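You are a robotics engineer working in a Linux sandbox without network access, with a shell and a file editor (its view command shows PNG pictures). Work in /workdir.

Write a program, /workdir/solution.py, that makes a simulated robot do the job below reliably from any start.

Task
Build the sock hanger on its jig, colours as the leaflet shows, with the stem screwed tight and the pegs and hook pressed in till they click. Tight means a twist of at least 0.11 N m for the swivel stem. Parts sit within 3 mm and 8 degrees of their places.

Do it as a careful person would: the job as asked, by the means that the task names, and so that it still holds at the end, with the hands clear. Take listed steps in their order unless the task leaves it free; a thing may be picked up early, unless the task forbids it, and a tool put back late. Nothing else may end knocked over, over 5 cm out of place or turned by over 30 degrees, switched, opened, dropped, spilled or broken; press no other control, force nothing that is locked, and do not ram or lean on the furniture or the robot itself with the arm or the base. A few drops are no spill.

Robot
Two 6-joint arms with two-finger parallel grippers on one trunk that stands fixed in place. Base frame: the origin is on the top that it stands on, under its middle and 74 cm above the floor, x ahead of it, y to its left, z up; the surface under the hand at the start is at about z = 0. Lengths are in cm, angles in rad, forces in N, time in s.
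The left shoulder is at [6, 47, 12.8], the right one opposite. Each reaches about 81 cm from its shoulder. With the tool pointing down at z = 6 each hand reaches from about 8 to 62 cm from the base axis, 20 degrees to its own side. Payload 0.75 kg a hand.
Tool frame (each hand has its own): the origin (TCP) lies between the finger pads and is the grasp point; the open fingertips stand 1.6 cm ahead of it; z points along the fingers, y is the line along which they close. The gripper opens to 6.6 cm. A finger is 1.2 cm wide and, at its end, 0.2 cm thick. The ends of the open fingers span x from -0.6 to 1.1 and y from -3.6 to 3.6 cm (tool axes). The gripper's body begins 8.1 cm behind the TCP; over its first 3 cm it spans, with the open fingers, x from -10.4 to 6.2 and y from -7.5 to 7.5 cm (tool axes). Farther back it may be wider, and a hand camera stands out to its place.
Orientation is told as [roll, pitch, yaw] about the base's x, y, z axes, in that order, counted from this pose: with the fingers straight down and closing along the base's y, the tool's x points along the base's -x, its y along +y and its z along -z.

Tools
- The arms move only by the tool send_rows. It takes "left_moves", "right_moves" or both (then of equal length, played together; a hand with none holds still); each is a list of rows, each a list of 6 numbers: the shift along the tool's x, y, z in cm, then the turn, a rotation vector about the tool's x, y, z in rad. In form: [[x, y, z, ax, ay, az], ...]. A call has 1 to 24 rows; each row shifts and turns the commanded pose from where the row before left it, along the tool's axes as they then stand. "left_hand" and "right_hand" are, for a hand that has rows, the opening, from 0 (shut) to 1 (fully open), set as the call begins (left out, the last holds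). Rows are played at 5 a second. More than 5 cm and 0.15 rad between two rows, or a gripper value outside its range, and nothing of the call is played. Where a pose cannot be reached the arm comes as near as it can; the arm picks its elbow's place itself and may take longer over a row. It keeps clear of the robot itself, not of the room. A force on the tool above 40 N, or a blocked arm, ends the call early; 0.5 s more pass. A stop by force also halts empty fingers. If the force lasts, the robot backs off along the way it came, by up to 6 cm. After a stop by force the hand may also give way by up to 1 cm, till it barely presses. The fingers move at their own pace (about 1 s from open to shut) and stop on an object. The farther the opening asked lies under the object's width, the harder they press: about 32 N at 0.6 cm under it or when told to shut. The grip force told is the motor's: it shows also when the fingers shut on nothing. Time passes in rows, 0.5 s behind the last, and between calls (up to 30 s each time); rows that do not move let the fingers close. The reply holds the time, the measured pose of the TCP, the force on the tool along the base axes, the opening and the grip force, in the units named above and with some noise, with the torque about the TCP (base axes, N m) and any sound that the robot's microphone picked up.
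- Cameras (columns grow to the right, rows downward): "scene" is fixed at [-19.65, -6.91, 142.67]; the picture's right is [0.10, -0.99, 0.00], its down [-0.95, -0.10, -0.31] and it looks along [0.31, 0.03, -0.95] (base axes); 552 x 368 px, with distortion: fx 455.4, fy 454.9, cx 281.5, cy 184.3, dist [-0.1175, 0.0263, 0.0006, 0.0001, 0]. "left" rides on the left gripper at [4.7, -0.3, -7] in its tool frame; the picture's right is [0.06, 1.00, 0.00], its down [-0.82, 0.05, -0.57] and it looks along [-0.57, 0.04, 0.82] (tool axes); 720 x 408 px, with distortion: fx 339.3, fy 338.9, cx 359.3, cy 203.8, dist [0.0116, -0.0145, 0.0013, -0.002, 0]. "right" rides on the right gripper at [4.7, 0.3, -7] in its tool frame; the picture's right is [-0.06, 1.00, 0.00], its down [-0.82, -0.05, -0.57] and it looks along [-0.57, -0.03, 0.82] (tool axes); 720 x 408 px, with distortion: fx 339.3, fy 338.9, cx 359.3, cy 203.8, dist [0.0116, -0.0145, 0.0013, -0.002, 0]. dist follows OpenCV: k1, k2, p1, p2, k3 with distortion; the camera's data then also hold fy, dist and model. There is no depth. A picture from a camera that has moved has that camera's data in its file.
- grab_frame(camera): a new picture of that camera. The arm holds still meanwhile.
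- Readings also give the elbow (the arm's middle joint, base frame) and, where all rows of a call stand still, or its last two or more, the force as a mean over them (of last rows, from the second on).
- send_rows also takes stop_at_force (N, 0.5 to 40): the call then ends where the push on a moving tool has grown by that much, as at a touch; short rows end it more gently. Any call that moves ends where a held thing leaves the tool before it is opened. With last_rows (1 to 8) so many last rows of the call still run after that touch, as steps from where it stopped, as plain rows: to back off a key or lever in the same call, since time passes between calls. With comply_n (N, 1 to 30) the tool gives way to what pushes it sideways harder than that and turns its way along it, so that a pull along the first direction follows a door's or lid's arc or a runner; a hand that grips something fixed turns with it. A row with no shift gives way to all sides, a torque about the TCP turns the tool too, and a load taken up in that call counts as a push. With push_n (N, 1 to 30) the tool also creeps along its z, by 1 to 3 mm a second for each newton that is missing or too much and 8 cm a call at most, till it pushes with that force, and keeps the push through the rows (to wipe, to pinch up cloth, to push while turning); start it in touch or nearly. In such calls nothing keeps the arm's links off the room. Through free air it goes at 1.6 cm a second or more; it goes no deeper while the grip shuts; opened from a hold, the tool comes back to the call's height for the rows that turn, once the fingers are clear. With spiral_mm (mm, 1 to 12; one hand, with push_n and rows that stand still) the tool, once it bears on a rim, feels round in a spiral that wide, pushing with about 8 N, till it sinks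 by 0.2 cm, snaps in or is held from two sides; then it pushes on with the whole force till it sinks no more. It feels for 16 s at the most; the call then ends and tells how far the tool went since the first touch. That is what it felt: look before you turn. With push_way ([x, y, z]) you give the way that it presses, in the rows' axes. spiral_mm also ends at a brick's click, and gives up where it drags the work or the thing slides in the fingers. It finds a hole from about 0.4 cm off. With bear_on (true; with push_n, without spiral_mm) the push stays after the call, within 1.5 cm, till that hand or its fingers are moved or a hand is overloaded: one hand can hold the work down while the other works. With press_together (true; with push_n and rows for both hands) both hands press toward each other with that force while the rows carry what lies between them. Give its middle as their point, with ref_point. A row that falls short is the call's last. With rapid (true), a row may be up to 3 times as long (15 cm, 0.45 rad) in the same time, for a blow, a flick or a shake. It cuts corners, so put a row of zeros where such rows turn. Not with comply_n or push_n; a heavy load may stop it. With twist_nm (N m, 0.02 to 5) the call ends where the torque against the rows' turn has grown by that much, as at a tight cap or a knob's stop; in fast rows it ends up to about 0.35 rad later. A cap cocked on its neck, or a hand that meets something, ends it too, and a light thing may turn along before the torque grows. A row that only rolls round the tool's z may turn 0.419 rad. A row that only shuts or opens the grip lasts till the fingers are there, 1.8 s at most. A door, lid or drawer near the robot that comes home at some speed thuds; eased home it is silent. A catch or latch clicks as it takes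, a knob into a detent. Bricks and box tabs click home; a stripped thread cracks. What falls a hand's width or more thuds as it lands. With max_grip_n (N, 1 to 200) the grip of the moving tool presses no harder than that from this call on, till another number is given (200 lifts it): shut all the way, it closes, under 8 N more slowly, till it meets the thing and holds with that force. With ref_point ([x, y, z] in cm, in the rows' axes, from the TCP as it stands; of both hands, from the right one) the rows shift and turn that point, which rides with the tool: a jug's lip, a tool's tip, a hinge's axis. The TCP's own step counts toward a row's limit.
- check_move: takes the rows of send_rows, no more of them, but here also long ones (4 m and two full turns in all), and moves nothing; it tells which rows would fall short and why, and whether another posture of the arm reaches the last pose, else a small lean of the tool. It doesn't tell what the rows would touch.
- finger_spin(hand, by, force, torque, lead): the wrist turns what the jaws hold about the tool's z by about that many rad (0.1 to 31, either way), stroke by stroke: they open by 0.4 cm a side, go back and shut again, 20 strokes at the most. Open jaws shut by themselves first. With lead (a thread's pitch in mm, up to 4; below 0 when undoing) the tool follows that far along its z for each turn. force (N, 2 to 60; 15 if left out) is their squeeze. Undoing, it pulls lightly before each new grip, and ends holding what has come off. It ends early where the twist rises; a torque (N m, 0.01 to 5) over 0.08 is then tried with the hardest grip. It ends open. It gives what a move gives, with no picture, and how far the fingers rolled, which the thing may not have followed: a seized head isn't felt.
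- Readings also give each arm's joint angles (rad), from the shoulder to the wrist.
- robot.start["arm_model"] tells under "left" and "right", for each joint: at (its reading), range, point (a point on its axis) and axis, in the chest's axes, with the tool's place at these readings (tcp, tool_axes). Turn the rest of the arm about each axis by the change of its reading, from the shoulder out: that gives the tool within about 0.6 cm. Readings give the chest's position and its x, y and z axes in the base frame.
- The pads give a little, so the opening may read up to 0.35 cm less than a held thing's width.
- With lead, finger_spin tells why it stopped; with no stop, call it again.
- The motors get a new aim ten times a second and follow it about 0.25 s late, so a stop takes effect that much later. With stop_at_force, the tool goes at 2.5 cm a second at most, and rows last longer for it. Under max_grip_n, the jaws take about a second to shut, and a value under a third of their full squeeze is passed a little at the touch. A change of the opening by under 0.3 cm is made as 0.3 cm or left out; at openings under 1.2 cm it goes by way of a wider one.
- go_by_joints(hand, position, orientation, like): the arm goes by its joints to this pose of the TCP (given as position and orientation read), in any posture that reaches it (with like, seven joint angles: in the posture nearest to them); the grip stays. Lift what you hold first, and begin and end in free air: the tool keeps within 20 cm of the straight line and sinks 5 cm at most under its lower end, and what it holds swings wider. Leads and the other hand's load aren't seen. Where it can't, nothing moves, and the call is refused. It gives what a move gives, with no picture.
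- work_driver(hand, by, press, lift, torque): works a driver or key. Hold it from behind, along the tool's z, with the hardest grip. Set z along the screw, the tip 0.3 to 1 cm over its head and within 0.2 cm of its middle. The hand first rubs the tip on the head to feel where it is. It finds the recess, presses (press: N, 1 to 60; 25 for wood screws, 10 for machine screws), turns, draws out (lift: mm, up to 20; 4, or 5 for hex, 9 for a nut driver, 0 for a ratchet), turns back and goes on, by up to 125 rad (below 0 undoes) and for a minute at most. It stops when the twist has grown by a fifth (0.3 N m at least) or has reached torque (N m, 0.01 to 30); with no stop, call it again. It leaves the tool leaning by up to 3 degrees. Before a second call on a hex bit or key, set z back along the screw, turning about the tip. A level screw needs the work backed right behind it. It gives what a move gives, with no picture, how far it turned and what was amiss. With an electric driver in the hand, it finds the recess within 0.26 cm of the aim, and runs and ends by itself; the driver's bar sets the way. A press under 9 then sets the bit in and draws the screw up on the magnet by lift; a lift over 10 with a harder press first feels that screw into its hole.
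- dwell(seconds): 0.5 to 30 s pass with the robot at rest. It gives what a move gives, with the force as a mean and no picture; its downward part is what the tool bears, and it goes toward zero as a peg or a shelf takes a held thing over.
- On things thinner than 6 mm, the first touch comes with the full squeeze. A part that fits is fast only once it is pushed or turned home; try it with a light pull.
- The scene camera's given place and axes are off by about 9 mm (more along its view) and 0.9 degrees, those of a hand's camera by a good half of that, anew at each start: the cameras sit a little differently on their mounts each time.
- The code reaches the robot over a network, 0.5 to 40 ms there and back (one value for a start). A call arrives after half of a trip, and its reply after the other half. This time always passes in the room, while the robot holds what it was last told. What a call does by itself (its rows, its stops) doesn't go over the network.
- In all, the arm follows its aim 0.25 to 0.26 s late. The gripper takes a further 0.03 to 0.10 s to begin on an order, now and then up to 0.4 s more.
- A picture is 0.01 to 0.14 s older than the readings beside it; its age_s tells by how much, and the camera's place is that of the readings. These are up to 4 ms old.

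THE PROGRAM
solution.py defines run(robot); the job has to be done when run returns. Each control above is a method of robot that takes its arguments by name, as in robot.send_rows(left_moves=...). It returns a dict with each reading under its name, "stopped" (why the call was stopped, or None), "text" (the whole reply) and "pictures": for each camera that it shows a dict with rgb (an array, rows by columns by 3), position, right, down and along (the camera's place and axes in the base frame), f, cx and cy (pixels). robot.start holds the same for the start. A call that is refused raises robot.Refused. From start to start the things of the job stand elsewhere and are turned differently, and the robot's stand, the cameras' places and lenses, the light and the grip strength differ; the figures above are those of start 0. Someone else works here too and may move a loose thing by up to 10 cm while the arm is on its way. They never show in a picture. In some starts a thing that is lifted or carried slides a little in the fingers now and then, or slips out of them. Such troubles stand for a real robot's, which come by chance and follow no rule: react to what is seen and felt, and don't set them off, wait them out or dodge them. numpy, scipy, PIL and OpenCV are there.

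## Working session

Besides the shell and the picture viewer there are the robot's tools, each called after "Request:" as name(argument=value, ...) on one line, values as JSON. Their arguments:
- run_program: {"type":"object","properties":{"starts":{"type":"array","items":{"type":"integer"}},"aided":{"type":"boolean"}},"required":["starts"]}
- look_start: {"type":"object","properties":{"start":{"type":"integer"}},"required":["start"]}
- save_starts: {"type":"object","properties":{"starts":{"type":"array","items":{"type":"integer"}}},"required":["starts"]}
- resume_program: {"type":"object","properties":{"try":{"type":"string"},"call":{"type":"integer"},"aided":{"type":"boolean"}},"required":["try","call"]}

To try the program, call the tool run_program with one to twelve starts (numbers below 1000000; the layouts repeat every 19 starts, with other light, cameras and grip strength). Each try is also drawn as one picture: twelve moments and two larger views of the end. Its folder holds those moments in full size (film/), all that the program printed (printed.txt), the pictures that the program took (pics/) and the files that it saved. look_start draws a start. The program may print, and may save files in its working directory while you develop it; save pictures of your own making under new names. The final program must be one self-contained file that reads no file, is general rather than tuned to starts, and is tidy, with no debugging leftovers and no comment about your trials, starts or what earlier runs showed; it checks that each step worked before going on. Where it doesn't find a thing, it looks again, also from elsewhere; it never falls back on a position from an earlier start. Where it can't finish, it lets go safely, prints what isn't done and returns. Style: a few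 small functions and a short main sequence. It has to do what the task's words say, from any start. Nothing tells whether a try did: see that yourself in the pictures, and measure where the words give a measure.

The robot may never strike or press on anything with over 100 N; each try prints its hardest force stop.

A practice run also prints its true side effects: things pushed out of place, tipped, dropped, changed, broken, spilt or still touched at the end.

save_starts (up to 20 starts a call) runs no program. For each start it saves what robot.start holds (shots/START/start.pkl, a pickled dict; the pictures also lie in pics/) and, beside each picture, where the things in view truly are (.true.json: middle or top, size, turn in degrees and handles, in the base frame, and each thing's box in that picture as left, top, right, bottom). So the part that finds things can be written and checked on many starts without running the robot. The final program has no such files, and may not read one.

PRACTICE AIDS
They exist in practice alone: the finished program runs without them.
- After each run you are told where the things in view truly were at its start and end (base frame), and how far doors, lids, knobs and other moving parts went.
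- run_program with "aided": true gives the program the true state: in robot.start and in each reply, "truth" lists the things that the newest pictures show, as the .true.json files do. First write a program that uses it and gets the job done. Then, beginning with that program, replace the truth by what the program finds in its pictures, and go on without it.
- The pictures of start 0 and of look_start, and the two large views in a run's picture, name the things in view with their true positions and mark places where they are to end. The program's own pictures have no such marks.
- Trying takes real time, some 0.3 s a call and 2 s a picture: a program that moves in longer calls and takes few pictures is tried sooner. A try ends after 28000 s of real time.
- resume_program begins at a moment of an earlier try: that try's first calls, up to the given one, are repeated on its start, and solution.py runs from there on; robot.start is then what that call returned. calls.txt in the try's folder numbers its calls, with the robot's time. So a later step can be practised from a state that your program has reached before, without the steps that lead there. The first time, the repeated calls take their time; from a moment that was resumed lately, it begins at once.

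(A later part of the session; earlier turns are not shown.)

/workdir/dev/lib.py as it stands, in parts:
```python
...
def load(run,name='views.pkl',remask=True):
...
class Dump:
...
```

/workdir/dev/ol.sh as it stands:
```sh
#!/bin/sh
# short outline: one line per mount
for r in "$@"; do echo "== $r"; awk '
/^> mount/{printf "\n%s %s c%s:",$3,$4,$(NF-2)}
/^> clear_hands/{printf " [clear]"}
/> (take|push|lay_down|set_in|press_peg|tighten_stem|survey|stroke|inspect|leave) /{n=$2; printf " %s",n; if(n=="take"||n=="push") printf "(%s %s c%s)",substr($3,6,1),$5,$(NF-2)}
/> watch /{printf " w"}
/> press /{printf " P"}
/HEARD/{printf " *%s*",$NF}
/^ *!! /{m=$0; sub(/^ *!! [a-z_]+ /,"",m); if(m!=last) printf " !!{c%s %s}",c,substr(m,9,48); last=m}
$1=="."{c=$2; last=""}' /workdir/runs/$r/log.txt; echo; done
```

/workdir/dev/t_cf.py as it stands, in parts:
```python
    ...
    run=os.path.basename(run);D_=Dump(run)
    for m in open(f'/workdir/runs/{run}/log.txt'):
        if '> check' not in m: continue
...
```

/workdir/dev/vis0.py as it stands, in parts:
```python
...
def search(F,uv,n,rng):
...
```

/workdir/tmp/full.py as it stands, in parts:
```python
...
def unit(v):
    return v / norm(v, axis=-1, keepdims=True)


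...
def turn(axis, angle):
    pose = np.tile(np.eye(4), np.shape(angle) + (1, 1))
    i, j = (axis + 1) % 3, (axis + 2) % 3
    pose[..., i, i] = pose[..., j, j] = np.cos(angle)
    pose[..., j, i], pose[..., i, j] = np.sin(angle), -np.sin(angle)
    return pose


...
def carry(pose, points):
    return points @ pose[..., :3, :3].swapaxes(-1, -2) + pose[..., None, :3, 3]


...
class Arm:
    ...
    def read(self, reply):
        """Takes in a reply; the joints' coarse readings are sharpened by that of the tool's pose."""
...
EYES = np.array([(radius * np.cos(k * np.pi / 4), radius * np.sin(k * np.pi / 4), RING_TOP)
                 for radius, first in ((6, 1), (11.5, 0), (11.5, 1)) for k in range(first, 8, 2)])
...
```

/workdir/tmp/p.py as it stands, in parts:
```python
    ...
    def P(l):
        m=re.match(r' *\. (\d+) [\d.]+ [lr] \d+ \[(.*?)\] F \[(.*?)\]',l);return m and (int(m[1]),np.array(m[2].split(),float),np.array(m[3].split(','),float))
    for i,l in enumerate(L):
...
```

Request:
run_program(starts=[95,96,97,98,99,100,101,102,103,104,105,106], aided=true)

```text
start 95: the program ran to its end; ended at 1847 s after 1008 calls; force stops 0; side effects: none; picture: runs/054_start95/film.png
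truly, at the start (base frame, cm): hanging peg middle [43.4, 34.9, 0.8], turned -92.0 degrees; hanging peg middle [13.0, -24.4, 0.8], turned -22.0 degrees; hanging peg middle [12.9, 23.8, 0.8], turned -103.0 degrees; hanging peg middle [21.0, -35.3, 0.8], turned 23.0 degrees; hanging peg middle [31.4, -16.2, 0.9], turned -49.0 degrees; hanging peg middle [39.8, 18.0, 0.8], turned 131.0 degrees; hanging peg middle [42.5, -25.7, 0.8], turned 87.0 degrees; hanging peg middle [43.9, 30.4, 0.8], turned -122.0 degrees; hanging peg middle [26.2, 35.1, 0.8], turned -19.0 degrees; hanging peg middle [38.6, -16.4, 0.8], turned -126.0 degrees; hanging peg middle [36.3, 16.3, 0.9], turned -56.0 degrees; hanging peg middle [14.0, -12.8, 0.8], turned -29.0 degrees; swivel stem middle [38.7, 28.0, 10.5], turned -88.0 degrees; swivel hook middle [37.8, -27.0, 12.1], turned -90.0 degrees; hanger ring middle [31.0, 0.0, 8.9], turned -90.0 degrees; peg stand middle [29.5, -27.0, 4.3], turned -90.0 degrees
truly, at the end (base frame, cm): hanging peg middle [42.6, -0.1, 6.1], turned 68.0 degrees; hanging peg middle [31.0, 11.4, 6.0], turned -162.0 degrees; hanging peg middle [19.5, -0.1, 6.0], turned 10.0 degrees; hanging peg middle [31.0, -11.6, 6.0], turned -161.0 degrees; hanging peg middle [22.9, 8.1, 6.0], turned 103.0 degrees; hanging peg middle [22.9, -8.2, 6.0], turned 99.0 degrees; hanging peg middle [39.1, -8.1, 6.1], turned -173.0 degrees; hanging peg middle [39.2, 8.0, 6.1], turned -155.0 degrees; hanging peg middle [35.2, -4.3, 6.0], turned 102.0 degrees; hanging peg middle [35.3, 4.2, 6.0], turned -80.0 degrees; hanging peg middle [26.8, 4.2, 6.0], turned 81.0 degrees; hanging peg middle [26.8, -4.3, 6.0], turned -75.0 degrees; swivel stem middle [31.0, -0.1, 11.9], turned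 -108.0 degrees; swivel hook middle [31.0, -0.1, 18.5], turned -113.0 degrees; peg stand middle [30.3, 27.7, 4.3], turned -87.0 degrees; peg stand middle [29.1, -24.0, 4.3], turned -96.0 degrees
Trouble: the red peg did not click
The hanger is built.
calls 1008 pics 156 real 1626 cpu 123

start 96: the program ran to its end; ended at 1897 s after 1027 calls; force stops 0; side effects: none; picture: runs/054_start96/film.png
truly, at the start (base frame, cm): hanging peg middle [21.8, 14.0, 0.8], turned 9.0 degrees; hanging peg middle [18.0, -16.3, 0.8], turned 125.0 degrees; hanging peg middle [36.4, 9.8, 0.8], turned -23.0 degrees; hanging peg middle [35.0, -22.4, 0.8], turned 165.0 degrees; hanging peg middle [11.6, 20.9, 0.8], turned 83.0 degrees; hanging peg middle [44.0, -24.0, 0.8], turned -170.0 degrees; hanging peg middle [17.0, 27.6, 1.0], turned -128.0 degrees; hanging peg middle [52.6, 11.0, 0.8], turned -89.0 degrees; hanging peg middle [19.4, -31.1, 0.8], turned 17.0 degrees; hanging peg middle [31.4, 27.8, 1.0], turned -112.0 degrees; hanging peg middle [38.6, -45.3, 0.8], turned -68.0 degrees; swivel stem middle [32.2, 21.6, 10.5], turned -86.0 degrees; swivel hook middle [42.9, -34.4, 12.1], turned -83.0 degrees; peg stand middle [34.7, -35.3, 4.3], turned -83.0 degrees; hanger ring middle [36.0, -5.0, 8.9], turned -90.0 degrees; peg stand middle [24.0, 21.0, 4.3], turned -86.0 degrees
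truly, at the end (base frame, cm): hanging peg middle [35.9, -16.5, 6.1], turned 169.0 degrees; hanging peg middle [35.9, 6.4, 6.0], turned -162.0 degrees; hanging peg middle [24.4, -5.1, 6.1], turned 170.0 degrees; hanging peg middle [47.5, -5.1, 6.0], turned -104.0 degrees; hanging peg middle [44.0, -13.2, 6.0], turned -101.0 degrees; hanging peg middle [27.9, -13.2, 6.0], turned 101.0 degrees; hanging peg middle [27.8, 3.1, 6.0], turned -161.0 degrees; hanging peg middle [44.1, 3.0, 6.1], turned 163.0 degrees; hanging peg middle [31.7, -0.9, 6.0], turned 159.0 degrees; hanging peg middle [40.2, -9.3, 6.0], turned -108.0 degrees; hanging peg middle [40.2, -0.8, 6.0], turned 171.0 degrees; hanging peg middle [31.7, -9.4, 6.0], turned -170.0 degrees; swivel stem middle [35.9, -5.1, 11.9], turned -83.0 degrees; swivel hook middle [35.9, -5.1, 18.5], turned -115.0 degrees; peg stand middle [33.7, -32.3, 4.3], turned -87.0 degrees; peg stand middle [25.7, 23.8, 4.3], turned -86.0 degrees
Trouble: the black stem is not seen in the fingers
The hanger is built.
calls 1027 pics 188 real 1734 cpu 156

start 97: the program ran to its end; ended at 1601 s after 853 calls; force stops 0; side effects: none; picture: runs/054_start97/film.png
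truly, at the start (base frame, cm): hanging peg middle [19.1, 30.2, 0.8], turned -51.0 degrees; hanging peg middle [50.0, -12.6, 0.8], turned 113.0 degrees; hanging peg middle [39.7, 21.1, 0.8], turned -151.0 degrees; hanging peg middle [51.0, -2.9, 0.8], turned -136.0 degrees; hanging peg middle [17.8, -5.3, 0.8], turned 95.0 degrees; hanging peg middle [37.9, 43.5, 0.8], turned 118.0 degrees; hanging peg middle [20.3, -25.2, 0.8], turned 96.0 degrees; hanging peg middle [21.4, 43.5, 0.8], turned 102.0 degrees; hanging peg middle [18.2, 36.6, 0.8], turned -56.0 degrees; hanging peg middle [31.8, -13.4, 1.0], turned -56.0 degrees; hanging peg middle [50.8, 36.4, 0.8], turned -143.0 degrees; hanging peg middle [40.5, -12.0, 0.9], turned -39.0 degrees; swivel stem middle [42.8, 32.0, 10.5], turned -90.0 degrees; swivel hook middle [42.8, -22.0, 12.1], turned -90.0 degrees; hanger ring middle [36.0, 5.0, 8.9], turned -90.0 degrees; peg stand middle [34.5, 32.0, 4.3], turned -90.0 degrees
truly, at the end (base frame, cm): hanging peg middle [35.9, 16.4, 6.0], turned 160.0 degrees; hanging peg middle [47.4, 4.8, 6.1], turned -172.0 degrees; hanging peg middle [24.4, 5.0, 6.0], turned 170.0 degrees; hanging peg middle [35.9, -6.6, 6.0], turned 176.0 degrees; hanging peg middle [44.1, 13.1, 6.0], turned -96.0 degrees; hanging peg middle [27.9, 13.1, 6.1], turned 78.0 degrees; hanging peg middle [44.1, -3.1, 6.1], turned 171.0 degrees; hanging peg middle [27.7, -3.2, 6.0], turned 100.0 degrees; hanging peg middle [40.2, 0.7, 6.1], turned 76.0 degrees; hanging peg middle [31.7, 9.2, 6.0], turned -71.0 degrees; hanging peg middle [40.2, 9.2, 6.0], turned -169.0 degrees; hanging peg middle [31.7, 0.7, 6.0], turned 20.0 degrees; swivel stem middle [35.9, 4.9, 11.9], turned -139.0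 degrees; swivel hook middle [35.9, 4.9, 18.5], turned -108.0 degrees; peg stand middle [34.4, 32.0, 4.3], turned -90.0 degrees; peg stand middle [34.3, -22.1, 4.3], turned -90.0 degrees
The hanger is built.
calls 853 pics 111 real 1410 cpu 61

start 98: the program ran to its end; ended at 1595 s after 867 calls; force stops 0; side effects: none; picture: runs/054_start98/film.png
truly, at the start (base frame, cm): hanging peg middle [34.2, 23.8, 0.8], turned -178.0 degrees; hanging peg middle [18.0, -10.4, 0.9], turned -58.0 degrees; hanging peg middle [19.8, 34.8, 0.8], turned 80.0 degrees; hanging peg middle [27.6, -39.0, 0.8], turned -10.0 degrees; hanging peg middle [37.6, -37.2, 0.8], turned -148.0 degrees; hanging peg middle [23.3, -10.0, 0.9], turned 93.0 degrees; hanging peg middle [25.4, 40.9, 0.8], turned -46.0 degrees; hanging peg middle [23.6, 22.5, 0.9], turned -85.0 degrees; hanging peg middle [31.7, -35.2, 0.9], turned -150.0 degrees; hanging peg middle [18.8, 24.9, 0.8], turned 48.0 degrees; hanging peg middle [21.0, -24.0, 0.8], turned -97.0 degrees; swivel stem middle [42.8, 32.0, 10.5], turned -90.0 degrees; swivel hook middle [45.3, -26.3, 12.1], turned -90.0 degrees; hanger ring middle [36.0, 5.0, 8.9], turned -90.0 degrees; peg stand middle [37.0, -26.3, 4.3], turned -90.0 degrees; peg stand middle [34.5, 32.0, 4.3], turned -90.0 degrees
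truly, at the end (base frame, cm): hanging peg middle [35.9, -6.6, 6.0], turned 162.0 degrees; hanging peg middle [24.5, 4.9, 6.0], turned -74.0 degrees; hanging peg middle [47.4, 4.8, 6.1], turned 169.0 degrees; hanging peg middle [36.0, 16.4, 6.1], turned -106.0 degrees; hanging peg middle [27.9, -3.1, 6.1], turned -66.0 degrees; hanging peg middle [44.3, -3.2, 6.1], turned 93.0 degrees; hanging peg middle [27.9, 13.1, 6.1], turned -78.0 degrees; hanging peg middle [44.1, 13.1, 6.0], turned 107.0 degrees; hanging peg middle [40.2, 0.6, 6.1], turned 170.0 degrees; hanging peg middle [40.2, 9.2, 6.1], turned -106.0 degrees; hanging peg middle [31.8, 9.2, 6.0], turned 80.0 degrees; hanging peg middle [31.7, 0.7, 6.1], turned -164.0 degrees; swivel stem middle [35.9, 4.9, 11.9], turned -132.0 degrees; swivel hook middle [35.9, 4.9, 18.5], turned -112.0 degrees; peg stand middle [34.0, 35.0, 4.3], turned -96.0 degrees; peg stand middle [36.8, -26.3, 4.3], turned -90.0 degrees
The hanger is built.
calls 867 pics 131 real 1419 cpu 101

start 99: the program ran to its end; ended at 1892 s after 1028 calls; force stops 0; side effects: none; picture: runs/054_start99/film.png
truly, at the start (base frame, cm): hanging peg middle [37.9, 43.4, 0.8], turned 147.0 degrees; hanging peg middle [42.4, -33.9, 0.8], turned 4.0 degrees; hanging peg middle [34.5, 22.7, 0.8], turned -177.0 degrees; hanging peg middle [21.2, -31.6, 0.8], turned 136.0 degrees; hanging peg middle [34.8, -33.8, 0.8], turned -131.0 degrees; hanging peg middle [29.4, 27.7, 0.9], turned -21.0 degrees; hanging peg middle [34.1, -11.7, 0.8], turned -23.0 degrees; hanging peg middle [43.3, 24.0, 0.8], turned -119.0 degrees; hanging peg middle [56.5, 32.4, 0.8], turned 64.0 degrees; hanging peg middle [47.9, -10.8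, 0.8], turned 180.0 degrees; hanging peg middle [55.4, 38.1, 0.8], turned 18.0 degrees; hanging peg middle [39.9, -13.7, 0.8], turned -165.0 degrees; swivel stem middle [48.7, 35.5, 10.5], turned -72.0 degrees; swivel hook middle [42.8, -22.0, 12.1], turned -90.0 degrees; hanger ring middle [36.0, 5.0, 8.9], turned -90.0 degrees; peg stand middle [34.5, -22.0, 4.3], turned -90.0 degrees
truly, at the end (base frame, cm): hanging peg middle [47.6, 5.0, 6.0], turned 100.0 degrees; hanging peg middle [24.6, 4.9, 6.1], turned -100.0 degrees; hanging peg middle [36.1, -6.5, 6.0], turned 168.0 degrees; hanging peg middle [35.9, 16.5, 6.0], turned -145.0 degrees; hanging peg middle [44.1, 13.2, 6.1], turned -100.0 degrees; hanging peg middle [44.4, -3.1, 6.1], turned 98.0 degrees; hanging peg middle [27.9, 13.1, 6.0], turned -80.0 degrees; hanging peg middle [28.0, -3.2, 6.0], turned 78.0 degrees; hanging peg middle [31.9, 0.7, 6.0], turned 79.0 degrees; hanging peg middle [40.2, 9.2, 6.0], turned -165.0 degrees; hanging peg middle [31.8, 9.2, 6.0], turned 80.0 degrees; hanging peg middle [40.3, 0.6, 6.1], turned -171.0 degrees; swivel stem middle [36.0, 5.0, 11.9], turned -133.0 degrees; swivel hook middle [36.0, 5.0, 18.5], turned -113.0 degrees; peg stand middle [40.6, 36.1, 4.3], turned -74.0 degrees; peg stand middle [35.1, -25.0, 4.3], turned -83.0 degrees
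The hanger is built.
calls 1028 pics 175 real 1661 cpu 132

start 100: the program ran to its end; ended at 1553 s after 818 calls; force stops 0; side effects: none; picture: runs/054_start100/film.png
truly, at the start (base frame, cm): hanging peg middle [27.1, 33.8, 0.9], turned -122.0 degrees; hanging peg middle [28.1, -40.9, 0.9], turned -28.0 degrees; hanging peg middle [22.1, 13.0, 0.8], turned 90.0 degrees; hanging peg middle [21.7, -41.3, 0.8], turned 70.0 degrees; hanging peg middle [44.2, -21.9, 0.8], turned -164.0 degrees; hanging peg middle [20.5, 30.8, 0.8], turned 47.0 degrees; hanging peg middle [15.3, -30.8, 0.8], turned 129.0 degrees; hanging peg middle [19.8, 35.9, 0.8], turned 29.0 degrees; hanging peg middle [16.9, 14.2, 0.8], turned 89.0 degrees; hanging peg middle [17.6, -22.8, 0.8], turned 138.0 degrees; hanging peg middle [51.1, 24.8, 0.8], turned 172.0 degrees; hanging peg middle [48.5, -36.0, 0.8], turned 70.0 degrees; swivel stem middle [41.4, 23.2, 10.5], turned -102.0 degrees; swivel hook middle [42.8, -32.0, 12.1], turned -90.0 degrees; peg stand middle [34.5, -32.0, 4.3], turned -90.0 degrees; hanger ring middle [36.0, -5.0, 8.9], turned -90.0 degrees
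truly, at the end (base frame, cm): hanging peg middle [36.1, -16.6, 6.0], turned 97.0 degrees; hanging peg middle [36.0, 6.4, 6.0], turned 176.0 degrees; hanging peg middle [47.6, -5.1, 6.1], turned 99.0 degrees; hanging peg middle [24.5, -5.0, 6.1], turned -12.0 degrees; hanging peg middle [27.9, -13.2, 6.0], turned -80.0 degrees; hanging peg middle [44.3, 3.1, 6.1], turned 96.0 degrees; hanging peg middle [44.2, -13.2, 6.0], turned -101.0 degrees; hanging peg middle [27.9, 3.1, 6.0], turned 80.0 degrees; hanging peg middle [40.3, -0.8, 6.1], turned 76.0 degrees; hanging peg middle [31.7, -0.9, 6.1], turned -72.0 degrees; hanging peg middle [31.7, -9.3, 6.0], turned 164.0 degrees; hanging peg middle [40.3, -9.3, 6.0], turned -78.0 degrees; swivel stem middle [36.0, -5.1, 11.9], turned -122.0 degrees; swivel hook middle [36.0, -5.1, 18.5], turned -114.0 degrees; peg stand middle [34.4, -32.0, 4.3], turned -90.0 degrees; peg stand middle [33.1, 24.9, 4.3], turned -102.0 degrees
The hanger is built.
calls 818 pics 113 real 1377 cpu 72

start 101: the program ran to its end; ended at 1515 s after 800 calls; force stops 0; side effects: none; picture: runs/054_start101/film.png
truly, at the start (base frame, cm): hanging peg middle [31.4, 31.9, 1.0], turned -11.0 degrees; hanging peg middle [39.7, -17.2, 0.9], turned 138.0 degrees; hanging peg middle [21.7, 40.5, 0.8], turned 151.0 degrees; hanging peg middle [14.8, -32.9, 0.8], turned -45.0 degrees; hanging peg middle [34.9, -16.1, 0.8], turned -137.0 degrees; hanging peg middle [18.6, 14.3, 0.8], turned -126.0 degrees; hanging peg middle [13.3, -19.8, 0.8], turned 49.0 degrees; hanging peg middle [20.7, 12.9, 0.8], turned 57.0 degrees; hanging peg middle [15.9, 30.3, 0.8], turned -106.0 degrees; hanging peg middle [21.2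, -18.5, 1.0], turned -80.0 degrees; hanging peg middle [39.3, 35.3, 0.8], turned 3.0 degrees; hanging peg middle [47.2, -20.9, 0.8], turned 76.0 degrees; swivel stem middle [41.1, 25.3, 10.5], turned -81.0 degrees; swivel hook middle [39.3, -23.9, 12.1], turned -79.0 degrees; hanger ring middle [31.0, 0.0, 8.9], turned -90.0 degrees; peg stand middle [33.0, 24.0, 4.3], turned -81.0 degrees
truly, at the end (base frame, cm): hanging peg middle [31.0, 11.5, 6.0], turned 169.0 degrees; hanging peg middle [31.0, -11.4, 6.1], turned 168.0 degrees; hanging peg middle [42.4, 0.0, 6.1], turned 81.0 degrees; hanging peg middle [19.5, 0.0, 6.0], turned -16.0 degrees; hanging peg middle [39.1, -8.1, 6.0], turned 169.0 degrees; hanging peg middle [22.9, 8.1, 6.1], turned 170.0 degrees; hanging peg middle [39.1, 8.1, 6.0], turned -96.0 degrees; hanging peg middle [22.8, -8.2, 6.0], turned -109.0 degrees; hanging peg middle [26.8, -4.2, 6.0], turned 111.0 degrees; hanging peg middle [35.2, 4.2, 6.0], turned -79.0 degrees; hanging peg middle [26.8, 4.2, 6.0], turned 78.0 degrees; hanging peg middle [35.2, -4.3, 6.0], turned -169.0 degrees; swivel stem middle [31.0, 0.0, 11.9], turned -35.0 degrees; swivel hook middle [31.0, 0.0, 18.5], turned -114.0 degrees; peg stand middle [31.8, -28.7, 4.3], turned -75.0 degrees; peg stand middle [32.9, 24.2, 4.3], turned -81.0 degrees
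The hanger is built.
calls 800 pics 127 real 1364 cpu 77

start 102: the program ran to its end; ended at 1481 s after 778 calls; force stops 0; side effects: none; picture: runs/054_start102/film.png
truly, at the start (base frame, cm): hanging peg middle [24.8, 35.8, 0.8], turned -138.0 degrees; hanging peg middle [39.8, -37.1, 0.8], turned -168.0 degrees; hanging peg middle [47.4, 4.0, 0.8], turned 78.0 degrees; hanging peg middle [29.9, -34.5, 0.9], turned 114.0 degrees; hanging peg middle [19.9, -40.9, 0.8], turned -86.0 degrees; hanging peg middle [16.0, 26.5, 0.8], turned 104.0 degrees; hanging peg middle [13.0, -30.5, 0.8], turned -145.0 degrees; hanging peg middle [22.5, 17.7, 0.8], turned 162.0 degrees; hanging peg middle [32.3, 40.0, 0.8], turned 111.0 degrees; hanging peg middle [12.7, -15.3, 0.8], turned -1.0 degrees; hanging peg middle [42.1, 18.8, 0.8], turned 49.0 degrees; hanging peg middle [32.0, -16.6, 1.4], turned 71.0 degrees; swivel stem middle [37.8, 27.0, 10.5], turned -90.0 degrees; swivel hook middle [42.2, -25.8, 12.1], turned -93.0 degrees; hanger ring middle [31.0, 0.0, 8.9], turned -90.0 degrees; peg stand middle [33.9, -25.3, 4.3], turned -93.0 degrees
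truly, at the end (base frame, cm): hanging peg middle [42.5, 0.1, 6.1], turned 161.0 degrees; hanging peg middle [19.5, -0.1, 6.0], turned -80.0 degrees; hanging peg middle [31.0, -11.6, 6.0], turned 129.0 degrees; hanging peg middle [31.0, 11.5, 6.0], turned -121.0 degrees; hanging peg middle [22.9, 8.1, 6.0], turned -101.0 degrees; hanging peg middle [39.1, -8.2, 6.1], turned -108.0 degrees; hanging peg middle [39.1, 8.0, 6.0], turned -170.0 degrees; hanging peg middle [22.9, -8.2, 6.0], turned 96.0 degrees; hanging peg middle [26.8, 4.2, 6.1], turned 79.0 degrees; hanging peg middle [35.2, 4.2, 6.0], turned -75.0 degrees; hanging peg middle [26.7, -4.3, 6.0], turned 163.0 degrees; hanging peg middle [35.2, -4.3, 6.0], turned 170.0 degrees; swivel stem middle [31.0, -0.1, 11.9], turned -132.0 degrees; swivel hook middle [31.0, -0.1, 18.5], turned -111.0 degrees; peg stand middle [29.4, 27.1, 4.3], turned -90.0 degrees; peg stand middle [33.8, -25.4, 4.3], turned -93.0 degrees
The hanger is built.
calls 778 pics 111 real 1341 cpu 94

start 103: the program ran to its end; ended at 1909 s after 1047 calls; force stops 0; side effects: none; picture: runs/054_start103/film.png
truly, at the start (base frame, cm): hanging peg middle [26.9, 24.2, 1.0], turned 64.0 degrees; hanging peg middle [24.0, -14.6, 0.8], turned 0.0 degrees; hanging peg middle [49.6, 32.3, 0.8], turned 150.0 degrees; hanging peg middle [17.0, -15.7, 0.8], turned -112.0 degrees; hanging peg middle [54.1, -7.4, 1.0], turned 46.0 degrees; hanging peg middle [18.5, 38.4, 0.8], turned -109.0 degrees; hanging peg middle [50.7, -4.5, 0.9], turned -159.0 degrees; hanging peg middle [26.5, 39.4, 0.8], turned 0.0 degrees; hanging peg middle [19.1, 20.7, 0.8], turned -97.0 degrees; hanging peg middle [38.8, -34.5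, 0.8], turned -125.0 degrees; hanging peg middle [21.2, 30.9, 0.8], turned 90.0 degrees; hanging peg middle [29.8, -11.7, 0.8], turned 5.0 degrees; swivel stem middle [42.8, 32.0, 10.5], turned -90.0 degrees; swivel hook middle [53.9, -16.5, 12.1], turned -85.0 degrees; hanger ring middle [36.0, 5.0, 8.9], turned -90.0 degrees; peg stand middle [45.6, -17.2, 4.3], turned -85.0 degrees
truly, at the end (base frame, cm): hanging peg middle [47.5, 5.0, 6.0], turned 108.0 degrees; hanging peg middle [36.0, 16.5, 6.1], turned -107.0 degrees; hanging peg middle [35.9, -6.5, 6.0], turned 162.0 degrees; hanging peg middle [24.4, 5.0, 6.0], turned -79.0 degrees; hanging peg middle [44.1, -3.0, 6.1], turned -169.0 degrees; hanging peg middle [44.1, 13.1, 6.0], turned 86.0 degrees; hanging peg middle [27.8, 13.2, 6.1], turned -162.0 degrees; hanging peg middle [27.9, -3.1, 6.1], turned 78.0 degrees; hanging peg middle [31.7, 0.7, 6.0], turned 168.0 degrees; hanging peg middle [40.2, 9.1, 6.0], turned -170.0 degrees; hanging peg middle [40.2, 0.8, 6.0], turned 81.0 degrees; hanging peg middle [31.6, 9.2, 6.0], turned -71.0 degrees; swivel stem middle [35.9, 5.0, 11.9], turned -122.0 degrees; swivel hook middle [36.0, 5.0, 18.5], turned -22.0 degrees; peg stand middle [34.3, 29.1, 4.3], turned -87.0 degrees; peg stand middle [45.3, -20.3, 4.3], turned -81.0 degrees
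Trouble: the part was not found
The hanger is built.
calls 1047 pics 183 real 1703 cpu 155

start 104: the program ran to its end; ended at 1572 s after 825 calls; force stops 0; side effects: none; picture: runs/054_start104/film.png
truly, at the start (base frame, cm): hanging peg middle [35.9, 33.3, 0.9], turned 34.0 degrees; hanging peg middle [24.9, -44.9, 0.8], turned -49.0 degrees; hanging peg middle [38.0, 16.6, 1.0], turned 69.0 degrees; hanging peg middle [44.1, -46.2, 0.8], turned 41.0 degrees; hanging peg middle [39.6, -44.3, 0.8], turned -23.0 degrees; hanging peg middle [49.5, 22.6, 0.8], turned -71.0 degrees; hanging peg middle [50.8, -30.5, 0.8], turned 125.0 degrees; hanging peg middle [23.3, 13.2, 0.8], turned 123.0 degrees; hanging peg middle [20.7, 32.5, 0.8], turned 2.0 degrees; hanging peg middle [29.9, -46.6, 0.8], turned -34.0 degrees; hanging peg middle [42.0, 12.3, 0.8], turned -160.0 degrees; hanging peg middle [18.9, -34.1, 0.8], turned -36.0 degrees; swivel stem middle [41.3, 23.4, 10.5], turned -89.0 degrees; swivel hook middle [43.7, -36.4, 12.1], turned -95.0 degrees; peg stand middle [35.4, -35.7, 4.3], turned -95.0 degrees; hanger ring middle [36.0, -5.0, 8.9], turned -90.0 degrees
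truly, at the end (base frame, cm): hanging peg middle [24.5, -5.0, 6.0], turned 71.0 degrees; hanging peg middle [35.9, -16.5, 6.0], turned -171.0 degrees; hanging peg middle [47.6, -5.0, 6.1], turned 110.0 degrees; hanging peg middle [36.0, 6.3, 6.1], turned -170.0 degrees; hanging peg middle [44.1, -13.2, 6.0], turned -81.0 degrees; hanging peg middle [27.9, -13.2, 6.1], turned 79.0 degrees; hanging peg middle [44.1, 2.8, 6.1], turned -169.0 degrees; hanging peg middle [27.9, 3.1, 6.0], turned 72.0 degrees; hanging peg middle [31.7, -9.2, 6.0], turned 163.0 degrees; hanging peg middle [40.2, -9.3, 6.0], turned -81.0 degrees; hanging peg middle [31.7, -0.7, 6.1], turned 170.0 degrees; hanging peg middle [40.3, -0.8, 6.1], turned -105.0 degrees; swivel stem middle [36.0, -5.0, 11.9], turned -52.0 degrees; swivel hook middle [36.0, -5.0, 18.5], turned -113.0 degrees; peg stand middle [35.3, -32.6, 4.3], turned -98.0 degrees; peg stand middle [33.0, 23.4, 4.3], turned -89.0 degrees
The hanger is built.
calls 825 pics 131 real 1395 cpu 87

start 105: the program ran to its end; ended at 1495 s after 790 calls; force stops 0; side effects: none; picture: runs/054_start105/film.png
truly, at the start (base frame, cm): hanging peg middle [17.6, 36.4, 0.8], turned -159.0 degrees; hanging peg middle [10.6, -32.5, 0.8], turned 169.0 degrees; hanging peg middle [50.7, 18.2, 0.8], turned -34.0 degrees; hanging peg middle [48.8, -26.8, 0.8], turned 56.0 degrees; hanging peg middle [43.5, -31.8, 0.9], turned 24.0 degrees; hanging peg middle [49.5, 15.5, 0.8], turned 126.0 degrees; hanging peg middle [12.5, -22.8, 0.8], turned -166.0 degrees; hanging peg middle [10.5, 27.5, 0.8], turned 151.0 degrees; hanging peg middle [26.3, 18.1, 1.0], turned 132.0 degrees; hanging peg middle [11.8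, -27.9, 0.8], turned -105.0 degrees; hanging peg middle [32.5, 39.0, 0.8], turned -164.0 degrees; hanging peg middle [38.0, -38.0, 0.9], turned -72.0 degrees; swivel stem middle [42.9, 23.4, 10.5], turned -95.0 degrees; swivel hook middle [37.8, -27.0, 12.1], turned -90.0 degrees; hanger ring middle [31.0, 0.0, 8.9], turned -90.0 degrees; peg stand middle [29.5, -27.0, 4.3], turned -90.0 degrees
truly, at the end (base frame, cm): hanging peg middle [42.5, 0.1, 6.1], turned 159.0 degrees; hanging peg middle [19.5, -0.1, 6.0], turned -110.0 degrees; hanging peg middle [30.9, -11.5, 6.0], turned 168.0 degrees; hanging peg middle [30.9, 11.4, 6.0], turned -123.0 degrees; hanging peg middle [22.8, -8.1, 6.1], turned -170.0 degrees; hanging peg middle [39.1, -8.2, 6.0], turned 77.0 degrees; hanging peg middle [22.8, 8.1, 6.0], turned -79.0 degrees; hanging peg middle [39.1, 8.1, 6.0], turned 72.0 degrees; hanging peg middle [35.2, -4.3, 6.0], turned 77.0 degrees; hanging peg middle [26.7, -4.3, 6.0], turned -78.0 degrees; hanging peg middle [35.2, 4.2, 6.0], turned 164.0 degrees; hanging peg middle [26.7, 4.2, 6.0], turned -74.0 degrees; swivel stem middle [30.9, -0.1, 11.9], turned -145.0 degrees; swivel hook middle [30.9, -0.1, 18.5], turned -113.0 degrees; peg stand middle [29.5, -27.0, 4.3], turned -90.0 degrees; peg stand middle [34.6, 24.1, 4.3], turned -95.0 degrees
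The hanger is built.
calls 790 pics 111 real 1312 cpu 64

start 106: the program ran to its end; ended at 2000 s after 1085 calls; force stops 0; side effects: none; picture: runs/054_start106/film.png
truly, at the start (base frame, cm): hanging peg middle [16.3, 17.1, 0.8], turned -93.0 degrees; hanging peg middle [35.4, -12.4, 0.9], turned 97.0 degrees; hanging peg middle [29.0, 41.5, 0.8], turned -178.0 degrees; hanging peg middle [47.4, -29.1, 0.9], turned 120.0 degrees; hanging peg middle [45.0, -13.0, 0.8], turned -40.0 degrees; hanging peg middle [39.2, 20.6, 0.8], turned -45.0 degrees; hanging peg middle [39.8, -34.0, 0.8], turned -90.0 degrees; hanging peg middle [51.3, 33.3, 0.8], turned 132.0 degrees; hanging peg middle [27.4, -30.3, 0.9], turned -69.0 degrees; hanging peg middle [20.3, 40.8, 0.8], turned 56.0 degrees; hanging peg middle [49.2, -24.3, 0.9], turned 124.0 degrees; swivel stem middle [39.5, 32.2, 10.5], turned -94.0 degrees; swivel hook middle [42.8, -22.0, 12.1], turned -90.0 degrees; hanger ring middle [36.0, 5.0, 8.9], turned -90.0 degrees; peg stand middle [34.5, -22.0, 4.3], turned -90.0 degrees; peg stand middle [31.2, 32.8, 4.3], turned -94.0 degrees
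truly, at the end (base frame, cm): hanging peg middle [35.9, 16.6, 6.0], turned 150.0 degrees; hanging peg middle [35.9, -6.4, 6.0], turned 168.0 degrees; hanging peg middle [24.4, 5.1, 6.0], turned 170.0 degrees; hanging peg middle [47.4, 5.1, 6.1], turned -165.0 degrees; hanging peg middle [27.8, 13.2, 6.0], turned -75.0 degrees; hanging peg middle [44.1, -2.9, 6.1], turned 166.0 degrees; hanging peg middle [44.1, 13.2, 6.0], turned -101.0 degrees; hanging peg middle [27.8, -3.1, 6.0], turned 73.0 degrees; hanging peg middle [31.7, 0.8, 6.0], turned 76.0 degrees; hanging peg middle [31.7, 9.2, 6.1], turned -170.0 degrees; hanging peg middle [40.1, 0.8, 6.0], turned 71.0 degrees; hanging peg middle [40.2, 9.2, 6.1], turned -168.0 degrees; swivel stem middle [35.9, 5.1, 11.9], turned -129.0 degrees; swivel hook middle [35.9, 5.1, 18.5], turned -107.0 degrees; peg stand middle [32.9, 35.9, 4.3], turned -98.0 degrees; peg stand middle [33.8, -25.5, 4.3], turned -84.0 degrees
The hanger is built.
calls 1085 pics 204 real 1767 cpu 193
```

```bash
cd /workdir; export OMP_NUM_THREADS=1; ls runs/054_start104 | head -20; cat > dev/t_end.py <<'E'
# last true pose of each mounted peg against the ring: t_end.py RUN..
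exec(open('/workdir/dev/lib.py').read())
R=[]
for run in sys.argv[1:]:
    d=pickle.load(open(f'/workdir/runs/{run}/dump.pkl','rb'));last={};ring=None
    for n,v in enumerate(d['views']):
        for t in v['truth']:
            if t['name']=='hanger ring': ring=t
        for t in v['truth']:
            if t['name']=='hanging peg' and 5.7<t['centre'][2]<6.4 and ring:
                rel=(np.array(t['centre'])-ring['centre'])[:2];yaw=np.radians(ring['yaw']+90) if 'yaw' in ring else 0
                e=carry(turn(Z,yaw),EYES)[:,:2];k=norm(e-rel,axis=1).argmin();last[k]=(norm(e[k]-rel),t['tilt'],rel-e[k],t['centre'][2],n)
    R+=[(*x,run,k) for k,x in last.items()]
print(ring);R.sort(key=lambda r:-r[0]);print(len(R),np.percentile([r[0] for r in R],[50,90,99,100]),np.percentile([r[1] for r in R],[50,90,99,100]))
for r in R[:14]: print('%.2f tilt %s'%r[:2],*r[2:])
E
python dev/t_end.py $(cd runs; ls -d 053* 054*)
```

```text
calls.txt
dump.pkl
film
film.png
log.txt
pics
printed.txt
solution.py
{'name': 'hanger ring', 'centre': [36.0, 5.1, 8.9], 'size': [25.9, 25.9, 2.6], 'yaw': -90.0, 'tilt': 0, 'foot_top_z': [7.6, 10.2]}
288 [0.08 0.15 0.28 0.34] [0.   3.   5.13 6.  ]
0.34 tilt 5 [ 0.07 -0.33] 6.1 130 054_start104 8
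0.30 tilt 6 [ 0.  -0.3] 6.1 137 053_start78 4
0.30 tilt 4 [ 0.  -0.3] 6.1 110 054_start97 4
0.28 tilt 5 [ 0.27 -0.07] 6.1 174 054_start99 11
0.26 tilt 4 [ 0.06 -0.26] 6.1 174 054_start99 3
0.24 tilt 3 [ 0.07 -0.23] 6.1 204 053_start85 8
0.22 tilt 3 [ 0.2 -0.1] 6.1 204 053_start85 4
0.22 tilt 4 [ 0.2 -0.1] 6.1 112 054_start100 4
0.20 tilt 4 [0.2 0. ] 6.1 134 053_start76 4
0.20 tilt 4 [ 0.  -0.2] 6.1 190 053_start92 4
0.20 tilt 4 [ 0.  -0.2] 6.1 130 054_start98 4
0.20 tilt 5 [ 0.  -0.2] 6.1 117 053_start89 4
0.20 tilt 1 [0.  0.2] 6.1 204 053_start85 6
0.18 tilt 0 [-0.17 -0.07] 6.0 178 053_start88 10
```

```bash
cd /workdir; sh dev/ol.sh 054_start95 054_start96 054_start103 | grep -E "==|!!|clear\] [a-z]|c[0-9]+: inspect" | cut -c1-420
```

```text
== 054_start95
red peg(4.2,-4.2) c279: take(l 0.42 c284) lay_down take(l 0.80 c302) set_in w w leave press_peg P !!{c350 'the red peg did not click')} [clear]
red peg(4.2,-4.2) c353: inspect survey leave press_peg P *snap*
== 054_start96
black stem(0.0,0.0) c791: take(l 0.80 c796) set_in w w !!{c814 'the black stem is not seen in the fingers')} w w !!{c826 'the black stem is not seen in the fingers')} w w !!{c842 'the black stem is not seen in the fingers')} w !!{c850 'the black stem is not seen in the fingers')} [clear] lay_down
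black stem(0.0,0.0) c862: inspect survey take(l 0.80 c914) set_in w w leave tighten_stem stroke stroke stroke stroke inspect
== 054_start103
yellow peg(8.1,-8.1) c733: push(r 0.80 c736) survey push(r 0.80 c792) take(r 0.80 c808) lay_down !!{c823 'the part was not found')} [clear]
yellow peg(8.1,-8.1) c827: inspect survey take(r 0.80 c880) set_in w w leave press_peg P *snap*
```

```bash
cd /workdir; export OMP_NUM_THREADS=1; cat > dev/t_end2.py <<'E'
exec(open('/workdir/dev/lib.py').read())
import re
for a in sys.argv[1:]:
    run,k=a.split(':');k=int(k);d=pickle.load(open(f'/workdir/runs/{run}/dump.pkl','rb'));ring=None;prev=None;print('==',a)
    for n,v in enumerate(d['views']):
        for t in v['truth']:
            if t['name']=='hanger ring': ring=t
        for t in v['truth']:
            if t['name']=='hanging peg' and 5.7<t['centre'][2]<12 and ring:
                rel=(np.array(t['centre'])-ring['centre'])[:2]-EYES[k,:2]
                s=(tuple(rel.round(1)),t['centre'][2],t['tilt'],t['yaw'])
                if norm(rel)<1 and s!=prev: print('  ',n,v['call'],rel,*s[1:],'ring',ring['centre'],ring['yaw'],ring['tilt']);prev=s
E
python dev/t_end2.py 054_start104:8 053_start78:4 054_start97:4 054_start99:11 054_start99:3 | head -70
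```

```text
== 054_start104:8
   84 489 [-0.03 -0.13] 11.1 1 -163.0 ring [36.0, -5.0, 8.9] -90.0 0
   85 506 [-0.03 -0.23] 6.1 6 -168.0 ring [36.0, -5.0, 8.9] -90.0 0
   91 558 [ 0.07 -0.23] 6.1 6 -169.0 ring [36.0, -5.1, 8.9] -90.0 0
   96 608 [-0.03 -0.23] 6.1 6 -169.0 ring [36.0, -5.1, 8.9] -90.0 0
   121 704 [-0.03 -0.13] 6.1 5 -168.0 ring [36.0, -5.1, 8.9] -90.0 0
   122 716 [-0.03 -0.23] 6.1 5 -168.0 ring [36.0, -5.0, 8.9] -90.0 0
   124 725 [-0.03 -0.33] 6.1 5 -169.0 ring [36.0, -4.9, 8.9] -90.0 0
   125 780 [ 0.07 -0.33] 6.1 5 -169.0 ring [36.0, -5.0, 8.9] -90.0 0
== 053_start78:4
   66 333 [-0.1  0. ] 10.9 0 -157.0 ring [36.0, 5.0, 8.9] -90.0 0
   67 349 [ 0.  -0.2] 6.1 6 -169.0 ring [36.0, 5.0, 8.9] -90.0 0
   72 390 [ 0.  -0.2] 6.1 6 -170.0 ring [36.0, 4.9, 8.9] -90.0 0
   73 405 [ 0.  -0.2] 6.1 6 -169.0 ring [36.0, 5.0, 8.9] -90.0 0
   78 464 [ 0.  -0.3] 6.1 6 -170.0 ring [36.0, 5.0, 8.9] -90.0 0
   113 622 [ 0.  -0.2] 6.1 6 -169.0 ring [36.0, 5.0, 8.9] -90.0 0
   118 676 [ 0.  -0.2] 6.1 6 -170.0 ring [36.0, 5.0, 8.9] -90.0 0
   123 733 [ 0.  -0.2] 6.1 6 -169.0 ring [36.0, 5.0, 8.9] -90.0 0
   128 788 [ 0.  -0.3] 6.1 6 -170.0 ring [36.0, 5.0, 8.9] -90.0 0
== 054_start97:4
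   66 339 [-0.1 -0.1] 11.0 1 -158.0 ring [36.0, 5.0, 8.9] -90.0 0
   67 355 [ 0.  -0.1] 6.1 4 -171.0 ring [36.0, 5.0, 8.9] -90.0 0
   77 461 [ 0.  -0.2] 6.1 4 -171.0 ring [36.0, 5.0, 8.9] -90.0 0
   86 553 [ 0.  -0.1] 6.1 4 -171.0 ring [36.0, 5.0, 8.9] -90.0 0
   101 734 [ 0.  -0.2] 6.1 4 -171.0 ring [36.0, 4.9, 8.9] -90.0 0
   104 758 [ 0.  -0.1] 6.1 4 -171.0 ring [36.0, 4.9, 8.9] -90.0 0
   105 806 [ 0.  -0.3] 6.1 4 -172.0 ring [36.0, 5.0, 8.9] -90.0 0
== 054_start99:11
   164 889 [-0.03 -0.07] 11.2 2 97.0 ring [36.0, 5.0, 8.9] -90.0 0
   165 917 [ 0.27 -0.07] 6.1 5 97.0 ring [36.0, 5.0, 8.9] -90.0 0
   166 930 [0.17 0.03] 6.1 5 97.0 ring [36.1, 4.9, 8.9] -90.0 0
   169 982 [ 0.17 -0.07] 6.1 5 97.0 ring [36.0, 5.0, 8.9] -90.0 0
   174 1006 [ 0.27 -0.07] 6.1 5 97.0 ring [36.0, 5.1, 8.9] -90.0 0
== 054_start99:3
   105 433 [ 0.16 -0.06] 11.1 1 -158.0 ring [36.0, 5.0, 8.9] -90.0 0
   106 463 [ 0.06 -0.16] 6.1 5 -171.0 ring [36.0, 5.0, 8.9] -90.0 0
   111 511 [ 0.06 -0.16] 6.1 4 -171.0 ring [36.0, 5.0, 8.9] -90.0 0
   147 715 [-0.04 -0.16] 6.1 4 -171.0 ring [36.1, 4.9, 8.9] -90.0 0
   151 755 [ 0.06 -0.16] 6.1 4 -171.0 ring [36.0, 5.0, 8.9] -90.0 0
   165 917 [ 0.06 -0.26] 6.1 4 -171.0 ring [36.0, 5.0, 8.9] -90.0 0
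   166 930 [-0.04 -0.16] 6.1 4 -171.0 ring [36.1, 4.9, 8.9] -90.0 0
   169 982 [-0.04 -0.26] 6.1 4 -172.0 ring [36.0, 5.0, 8.9] -90.0 0
   174 1006 [ 0.06 -0.26] 6.1 4 -171.0 ring [36.0, 5.1, 8.9] -90.0 0
```

```bash
cd /workdir; for r in 054_start104:"yellow peg(8.1,8.1)" 054_start97:"white peg(11.5,0.0)"; do awk -v s="press_peg  ${r#*:}" 'index($0,s){p=1} p&&/^> mount/{exit} p' runs/${r%%:*}/log.txt | sed 's/  */ /g' | grep -v "^ miss" | cut -c1-150; done
```

```text
 > press_peg yellow peg(8.1,8.1) call 492 ev 158
 . 493 915.3 r 24 [ 32.78 -43.13 34.84] F [-0.7, 1.2, -2.0] Tz -0.06 w 3.35 0.0 q [-0.01 1.7 0. ] 
 . 494 916.1 r 1 [ 32.76 -43.14 34.87] F [0.2, 0.4, -1.6] Tz -0.04 w 3.35 0.1 q [-0. 1.71 0. ] 
 . 495 918.6 l 10 [44.23 2.84 17.48] F [-4.5, 4.8, -2.0] Tz 0.04 w 0.83 0.1 q [ 0. 1.17 -1.5 ] 
 . 496 920.1 l 5 [44.18 2.69 15.79] F [3.5, -6.2, 1.9] Tz 0.06 w 0.83 0.1 q [ 0.01 1.1 -1.51] 
 . 497 921.3 l 3 [44.23 2.69 15.75] F [3.6, -5.3, 0.7] Tz 0.05 w 0.83 0.1 q [ 0.01 1.09 -1.51] 
 . 498 922.4 l 3 [44.36 2.83 15.74] F [5.0, -4.2, 1.1] Tz 0.03 w 0.83 0.1 q [ 0. 1.09 -1.51] 
 > press left arr call 498 ev 159
 . 499 925.9 l 15 [44.12 3.01 12.09] F [0.3, 1.7, 6.8] Tz -0.09 w 0.79 0.0 q [ 0. 0.97 -1.51] 
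 . 500 926.9 l 2 [44.09 3.12 11.76] F [-0.7, 0.4, 9.1] Tz 0.0 w 0.76 0.0 q [ 0. 0.98 -1.51] 
 . 501 927.8 l 2 [44.08 3.18 11.63] F [1.2, -2.1, 14.1] Tz -0.01 w 0.72 0.0 q [ 0. 0.98 -1.51] HEARD snap 
 . 502 928.9 l 3 [44.08 3.13 11.66] F [3.0, -3.1, 0.8] Tz 0.03 w 0.79 0.0 q [ 0.01 0.97 -1.51] 
 . 503 930.6 l 6 [44.2 2.93 17.65] F [0.1, -0.2, -2.2] Tz 0.02 w 0.83 0.0 q [ 0.01 1.16 -1.51] 
 > press_peg white peg(11.5,0.0) call 344 ev 90
 . 345 628.9 r 19 [ 34.08 -43.15 35.01] F [3.4, 1.5, 2.9] Tz -0.05 w 3.34 0.1 q [-0.01 1.7 0. ] 
 . 346 634.4 l 24 [47.22 6.52 17.82] F [-4.9, 4.9, -3.1] Tz 0.04 w 0.86 0.1 q [ 0.16 1.24 -1.39] 
 . 347 635.8 l 4 [47.77 4.83 18.36] F [-4.7, 4.9, -1.3] Tz 0.05 w 0.86 0.0 q [-0.01 1.22 -1.58] 
 . 348 637.3 l 5 [47.92 4.56 16.52] F [5.2, -5.3, 1.5] Tz 0.02 w 0.86 0.0 q [-0.02 1.14 -1.57] 
 > press left arr call 348 ev 91
 . 349 641.3 l 17 [47.87 4.72 12.12] F [2.3, -2.0, 7.3] Tz -0.01 w 0.82 0.0 q [-0.02 0.98 -1.58] 
 . 350 642.2 l 2 [47.85 4.8 11.72] F [1.2, 0.4, 8.8] Tz 0.01 w 0.77 0.0 q [-0.03 0.98 -1.58] 
 . 351 643.1 l 2 [47.82 4.88 11.57] F [1.6, -0.7, 11.6] Tz -0.04 w 0.74 0.0 q [-0.03 0.98 -1.58] HEARD snap 
 . 352 644.3 l 3 [47.86 4.84 11.61] F [3.7, -4.1, 1.3] Tz 0.06 w 0.84 0.1 q [-0.03 0.98 -1.58] 
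 . 353 646.0 l 6 [47.84 4.75 18.48] F [-2.2, 2.4, -2.3] Tz 0.03 w 0.86 0.0 q [-0.02 1.2 -1.58] 
```

```bash
cd /workdir; export OMP_NUM_THREADS=1; cat > dev/t_pr.py <<'E'
# lateral drift of the tool in presses, and the lean that the peg ends with: t_pr.py RUN..
exec(open('/workdir/dev/lib.py').read())
import re
R=[]
vec=lambda s:np.array(s.replace(',',' ').split(),float)
for run in sys.argv[1:]:
    D_=Dump(run);L=open(f'/workdir/runs/{run}/log.txt').read().split('\n');ring=None;last={}
    for v in D_.d['views']:
        for t in v['truth']:
            if t['name']=='hanger ring': ring=t
        for t in v['truth']:
            if t['name']=='hanging peg' and 5.7<t['centre'][2]<6.4 and ring:
                rel=(np.array(t['centre'])-ring['centre'])[:2];k=norm(EYES[:,:2]-rel,axis=1).argmin();last.setdefault(k,[]).append((*(rel-EYES[k,:2]),t['tilt']))
    for i,l in enumerate(L):
        if '> press_peg' in l: xy=vec(re.search(r'peg\((.*?)\)',l)[1]);k=norm(EYES[:,:2]-xy,axis=1).argmin();peg=True
        if '> press_hook' in l: peg=False
        if '> press ' in l and peg:
            side=l.split()[2];j=i-1;assert 'miss' in L[j],L[j];miss=vec(re.search(r'\[(.*?)\]',L[j])[1]);p0=vec(re.search(r'\[(.*?)\]',L[j-1])[1]);goal=p0-miss
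            P=[]
            for m in L[i+1:i+40]:
                if not m.strip().startswith('.'): break
                a=re.findall(r'\[(.*?)\]',m);P.append((vec(a[0]),vec(a[1])))
                if 'HEARD' in m: break
            if 'HEARD' not in m or k not in last: continue
            sh=np.array([6,47*(1 if side=='left' else -1)]);u=unit(goal[:2]-sh);w=np.array([-u[1],u[0]]);o=np.mean(last[k],0)
            R.append((norm(goal[:2]-sh),miss[:2]@u,miss[:2]@w,(P[0][0]-goal)[:2]@u,(P[-1][0]-goal)[:2]@u,(P[-1][0]-goal)[:2]@w,o[:2]@u,o[:2]@w,o[2],len(P),P[-1][1][2],norm(o[:2]),P[0][0][2]-P[-1][0][2]))
R=np.array(R);print(len(R),'cols: reach miss_r miss_t first_r snap_r snap_t peg_r peg_t tilt steps F off left')
for a,b in ((30,42),(42,46),(46,50),(50,54),(54,57),(57,70)):
    m=(R[:,0]>=a)&(R[:,0]<b)
    if m.any(): print(a,b,m.sum(),'mean',R[m].mean(0),'\n         sd  ',R[m].std(0))
print('corr drift-lean',np.corrcoef(R[:,4]-R[:,1],R[:,6])[0,1],np.corrcoef(R[:,4],R[:,6])[0,1],np.corrcoef(R[:,5],R[:,7])[0,1]);print(R[np.argsort(-R[:,11])[:12]])
print('tilt hist',np.bincount(R[:,8].round().astype(int)))
E
python dev/t_pr.py $(cd runs; ls -d 053* 054*)
```

```text
284 cols: reach miss_r miss_t first_r snap_r snap_t peg_r peg_t tilt steps F off left
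30 42 17 mean [40.38 -0.01  0.    0.01 -0.02  0.01  0.03  0.02  0.42  3.29 13.65  0.09  0.5 ] 
         sd   [0.39 0.06 0.07 0.1  0.08 0.09 0.06 0.07 0.68 0.82 2.37 0.04 0.1 ]
42 46 67 mean [43.82  0.02 -0.01  0.03 -0.03 -0.03  0.04  0.02  0.76  3.55 13.91  0.07  0.58] 
         sd   [1.38 0.05 0.06 0.1  0.1  0.08 0.05 0.05 0.86 1.08 3.44 0.04 0.19]
46 50 54 mean [48.03  0.02  0.01  0.01 -0.05  0.    0.01  0.    0.58  4.   15.14  0.06  0.66] 
         sd   [1.18 0.06 0.05 0.1  0.12 0.08 0.05 0.05 0.8  0.96 2.8  0.04 0.19]
50 54 91 mean [51.4   0.02  0.    0.04 -0.04 -0.01  0.02  0.    0.74  4.26 15.27  0.06  0.71] 
         sd   [0.95 0.06 0.06 0.12 0.11 0.08 0.05 0.04 0.94 1.12 3.36 0.03 0.24]
57 70 55 mean [58.4   0.04 -0.   -0.03 -0.26  0.    0.07 -0.02  2.72  3.93 15.15  0.12  0.7 ] 
         sd   [0.72 0.05 0.06 0.12 0.11 0.11 0.07 0.09 1.68 1.45 4.37 0.06 0.25]
corr drift-lean -0.3995261124490585 -0.4097314389162535 -0.29432179951504767
[[59.54  0.1   0.04 -0.08 -0.29  0.12  0.19 -0.18  6.    3.   12.9   0.26  0.59]
 [58.41  0.09  0.09 -0.2  -0.36  0.11  0.18 -0.17  5.78  3.   14.1   0.24  0.46]
 [59.17 -0.02  0.06 -0.15 -0.3   0.2   0.08 -0.19  4.    3.   13.4   0.21  0.57]
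 [58.82  0.12  0.01 -0.12 -0.48 -0.01  0.12 -0.16  4.    4.   15.8   0.2   1.  ]
 [59.38 -0.05 -0.   -0.13 -0.43  0.13  0.19  0.06  3.78  3.   12.5   0.2   0.92]
 [58.73 -0.01  0.08 -0.11 -0.3  -0.    0.14 -0.14  3.    3.   11.5   0.2   0.74]
 [58.53 -0.01 -0.04 -0.19 -0.45 -0.02  0.14 -0.14  4.    4.   15.7   0.2   0.75]
 [59.27  0.04 -0.11 -0.01 -0.17 -0.07  0.18  0.06  3.54  3.   12.3   0.19  0.68]
 [58.73  0.04  0.05 -0.25 -0.28  0.03  0.15  0.11  3.    3.   12.6   0.18  0.51]
 [59.12  0.01 -0.05 -0.17 -0.39  0.06  0.04 -0.17  3.    3.   12.    0.18  0.85]
 [57.94  0.08 -0.11 -0.14 -0.24 -0.12  0.11  0.14  5.    3.   13.9   0.17  0.47]
 [47.7   0.02  0.02 -0.08 -0.3   0.16  0.16 -0.07  4.79  4.   14.    0.17  0.79]]
tilt hist [124  93  24  21  12   7   3]
```

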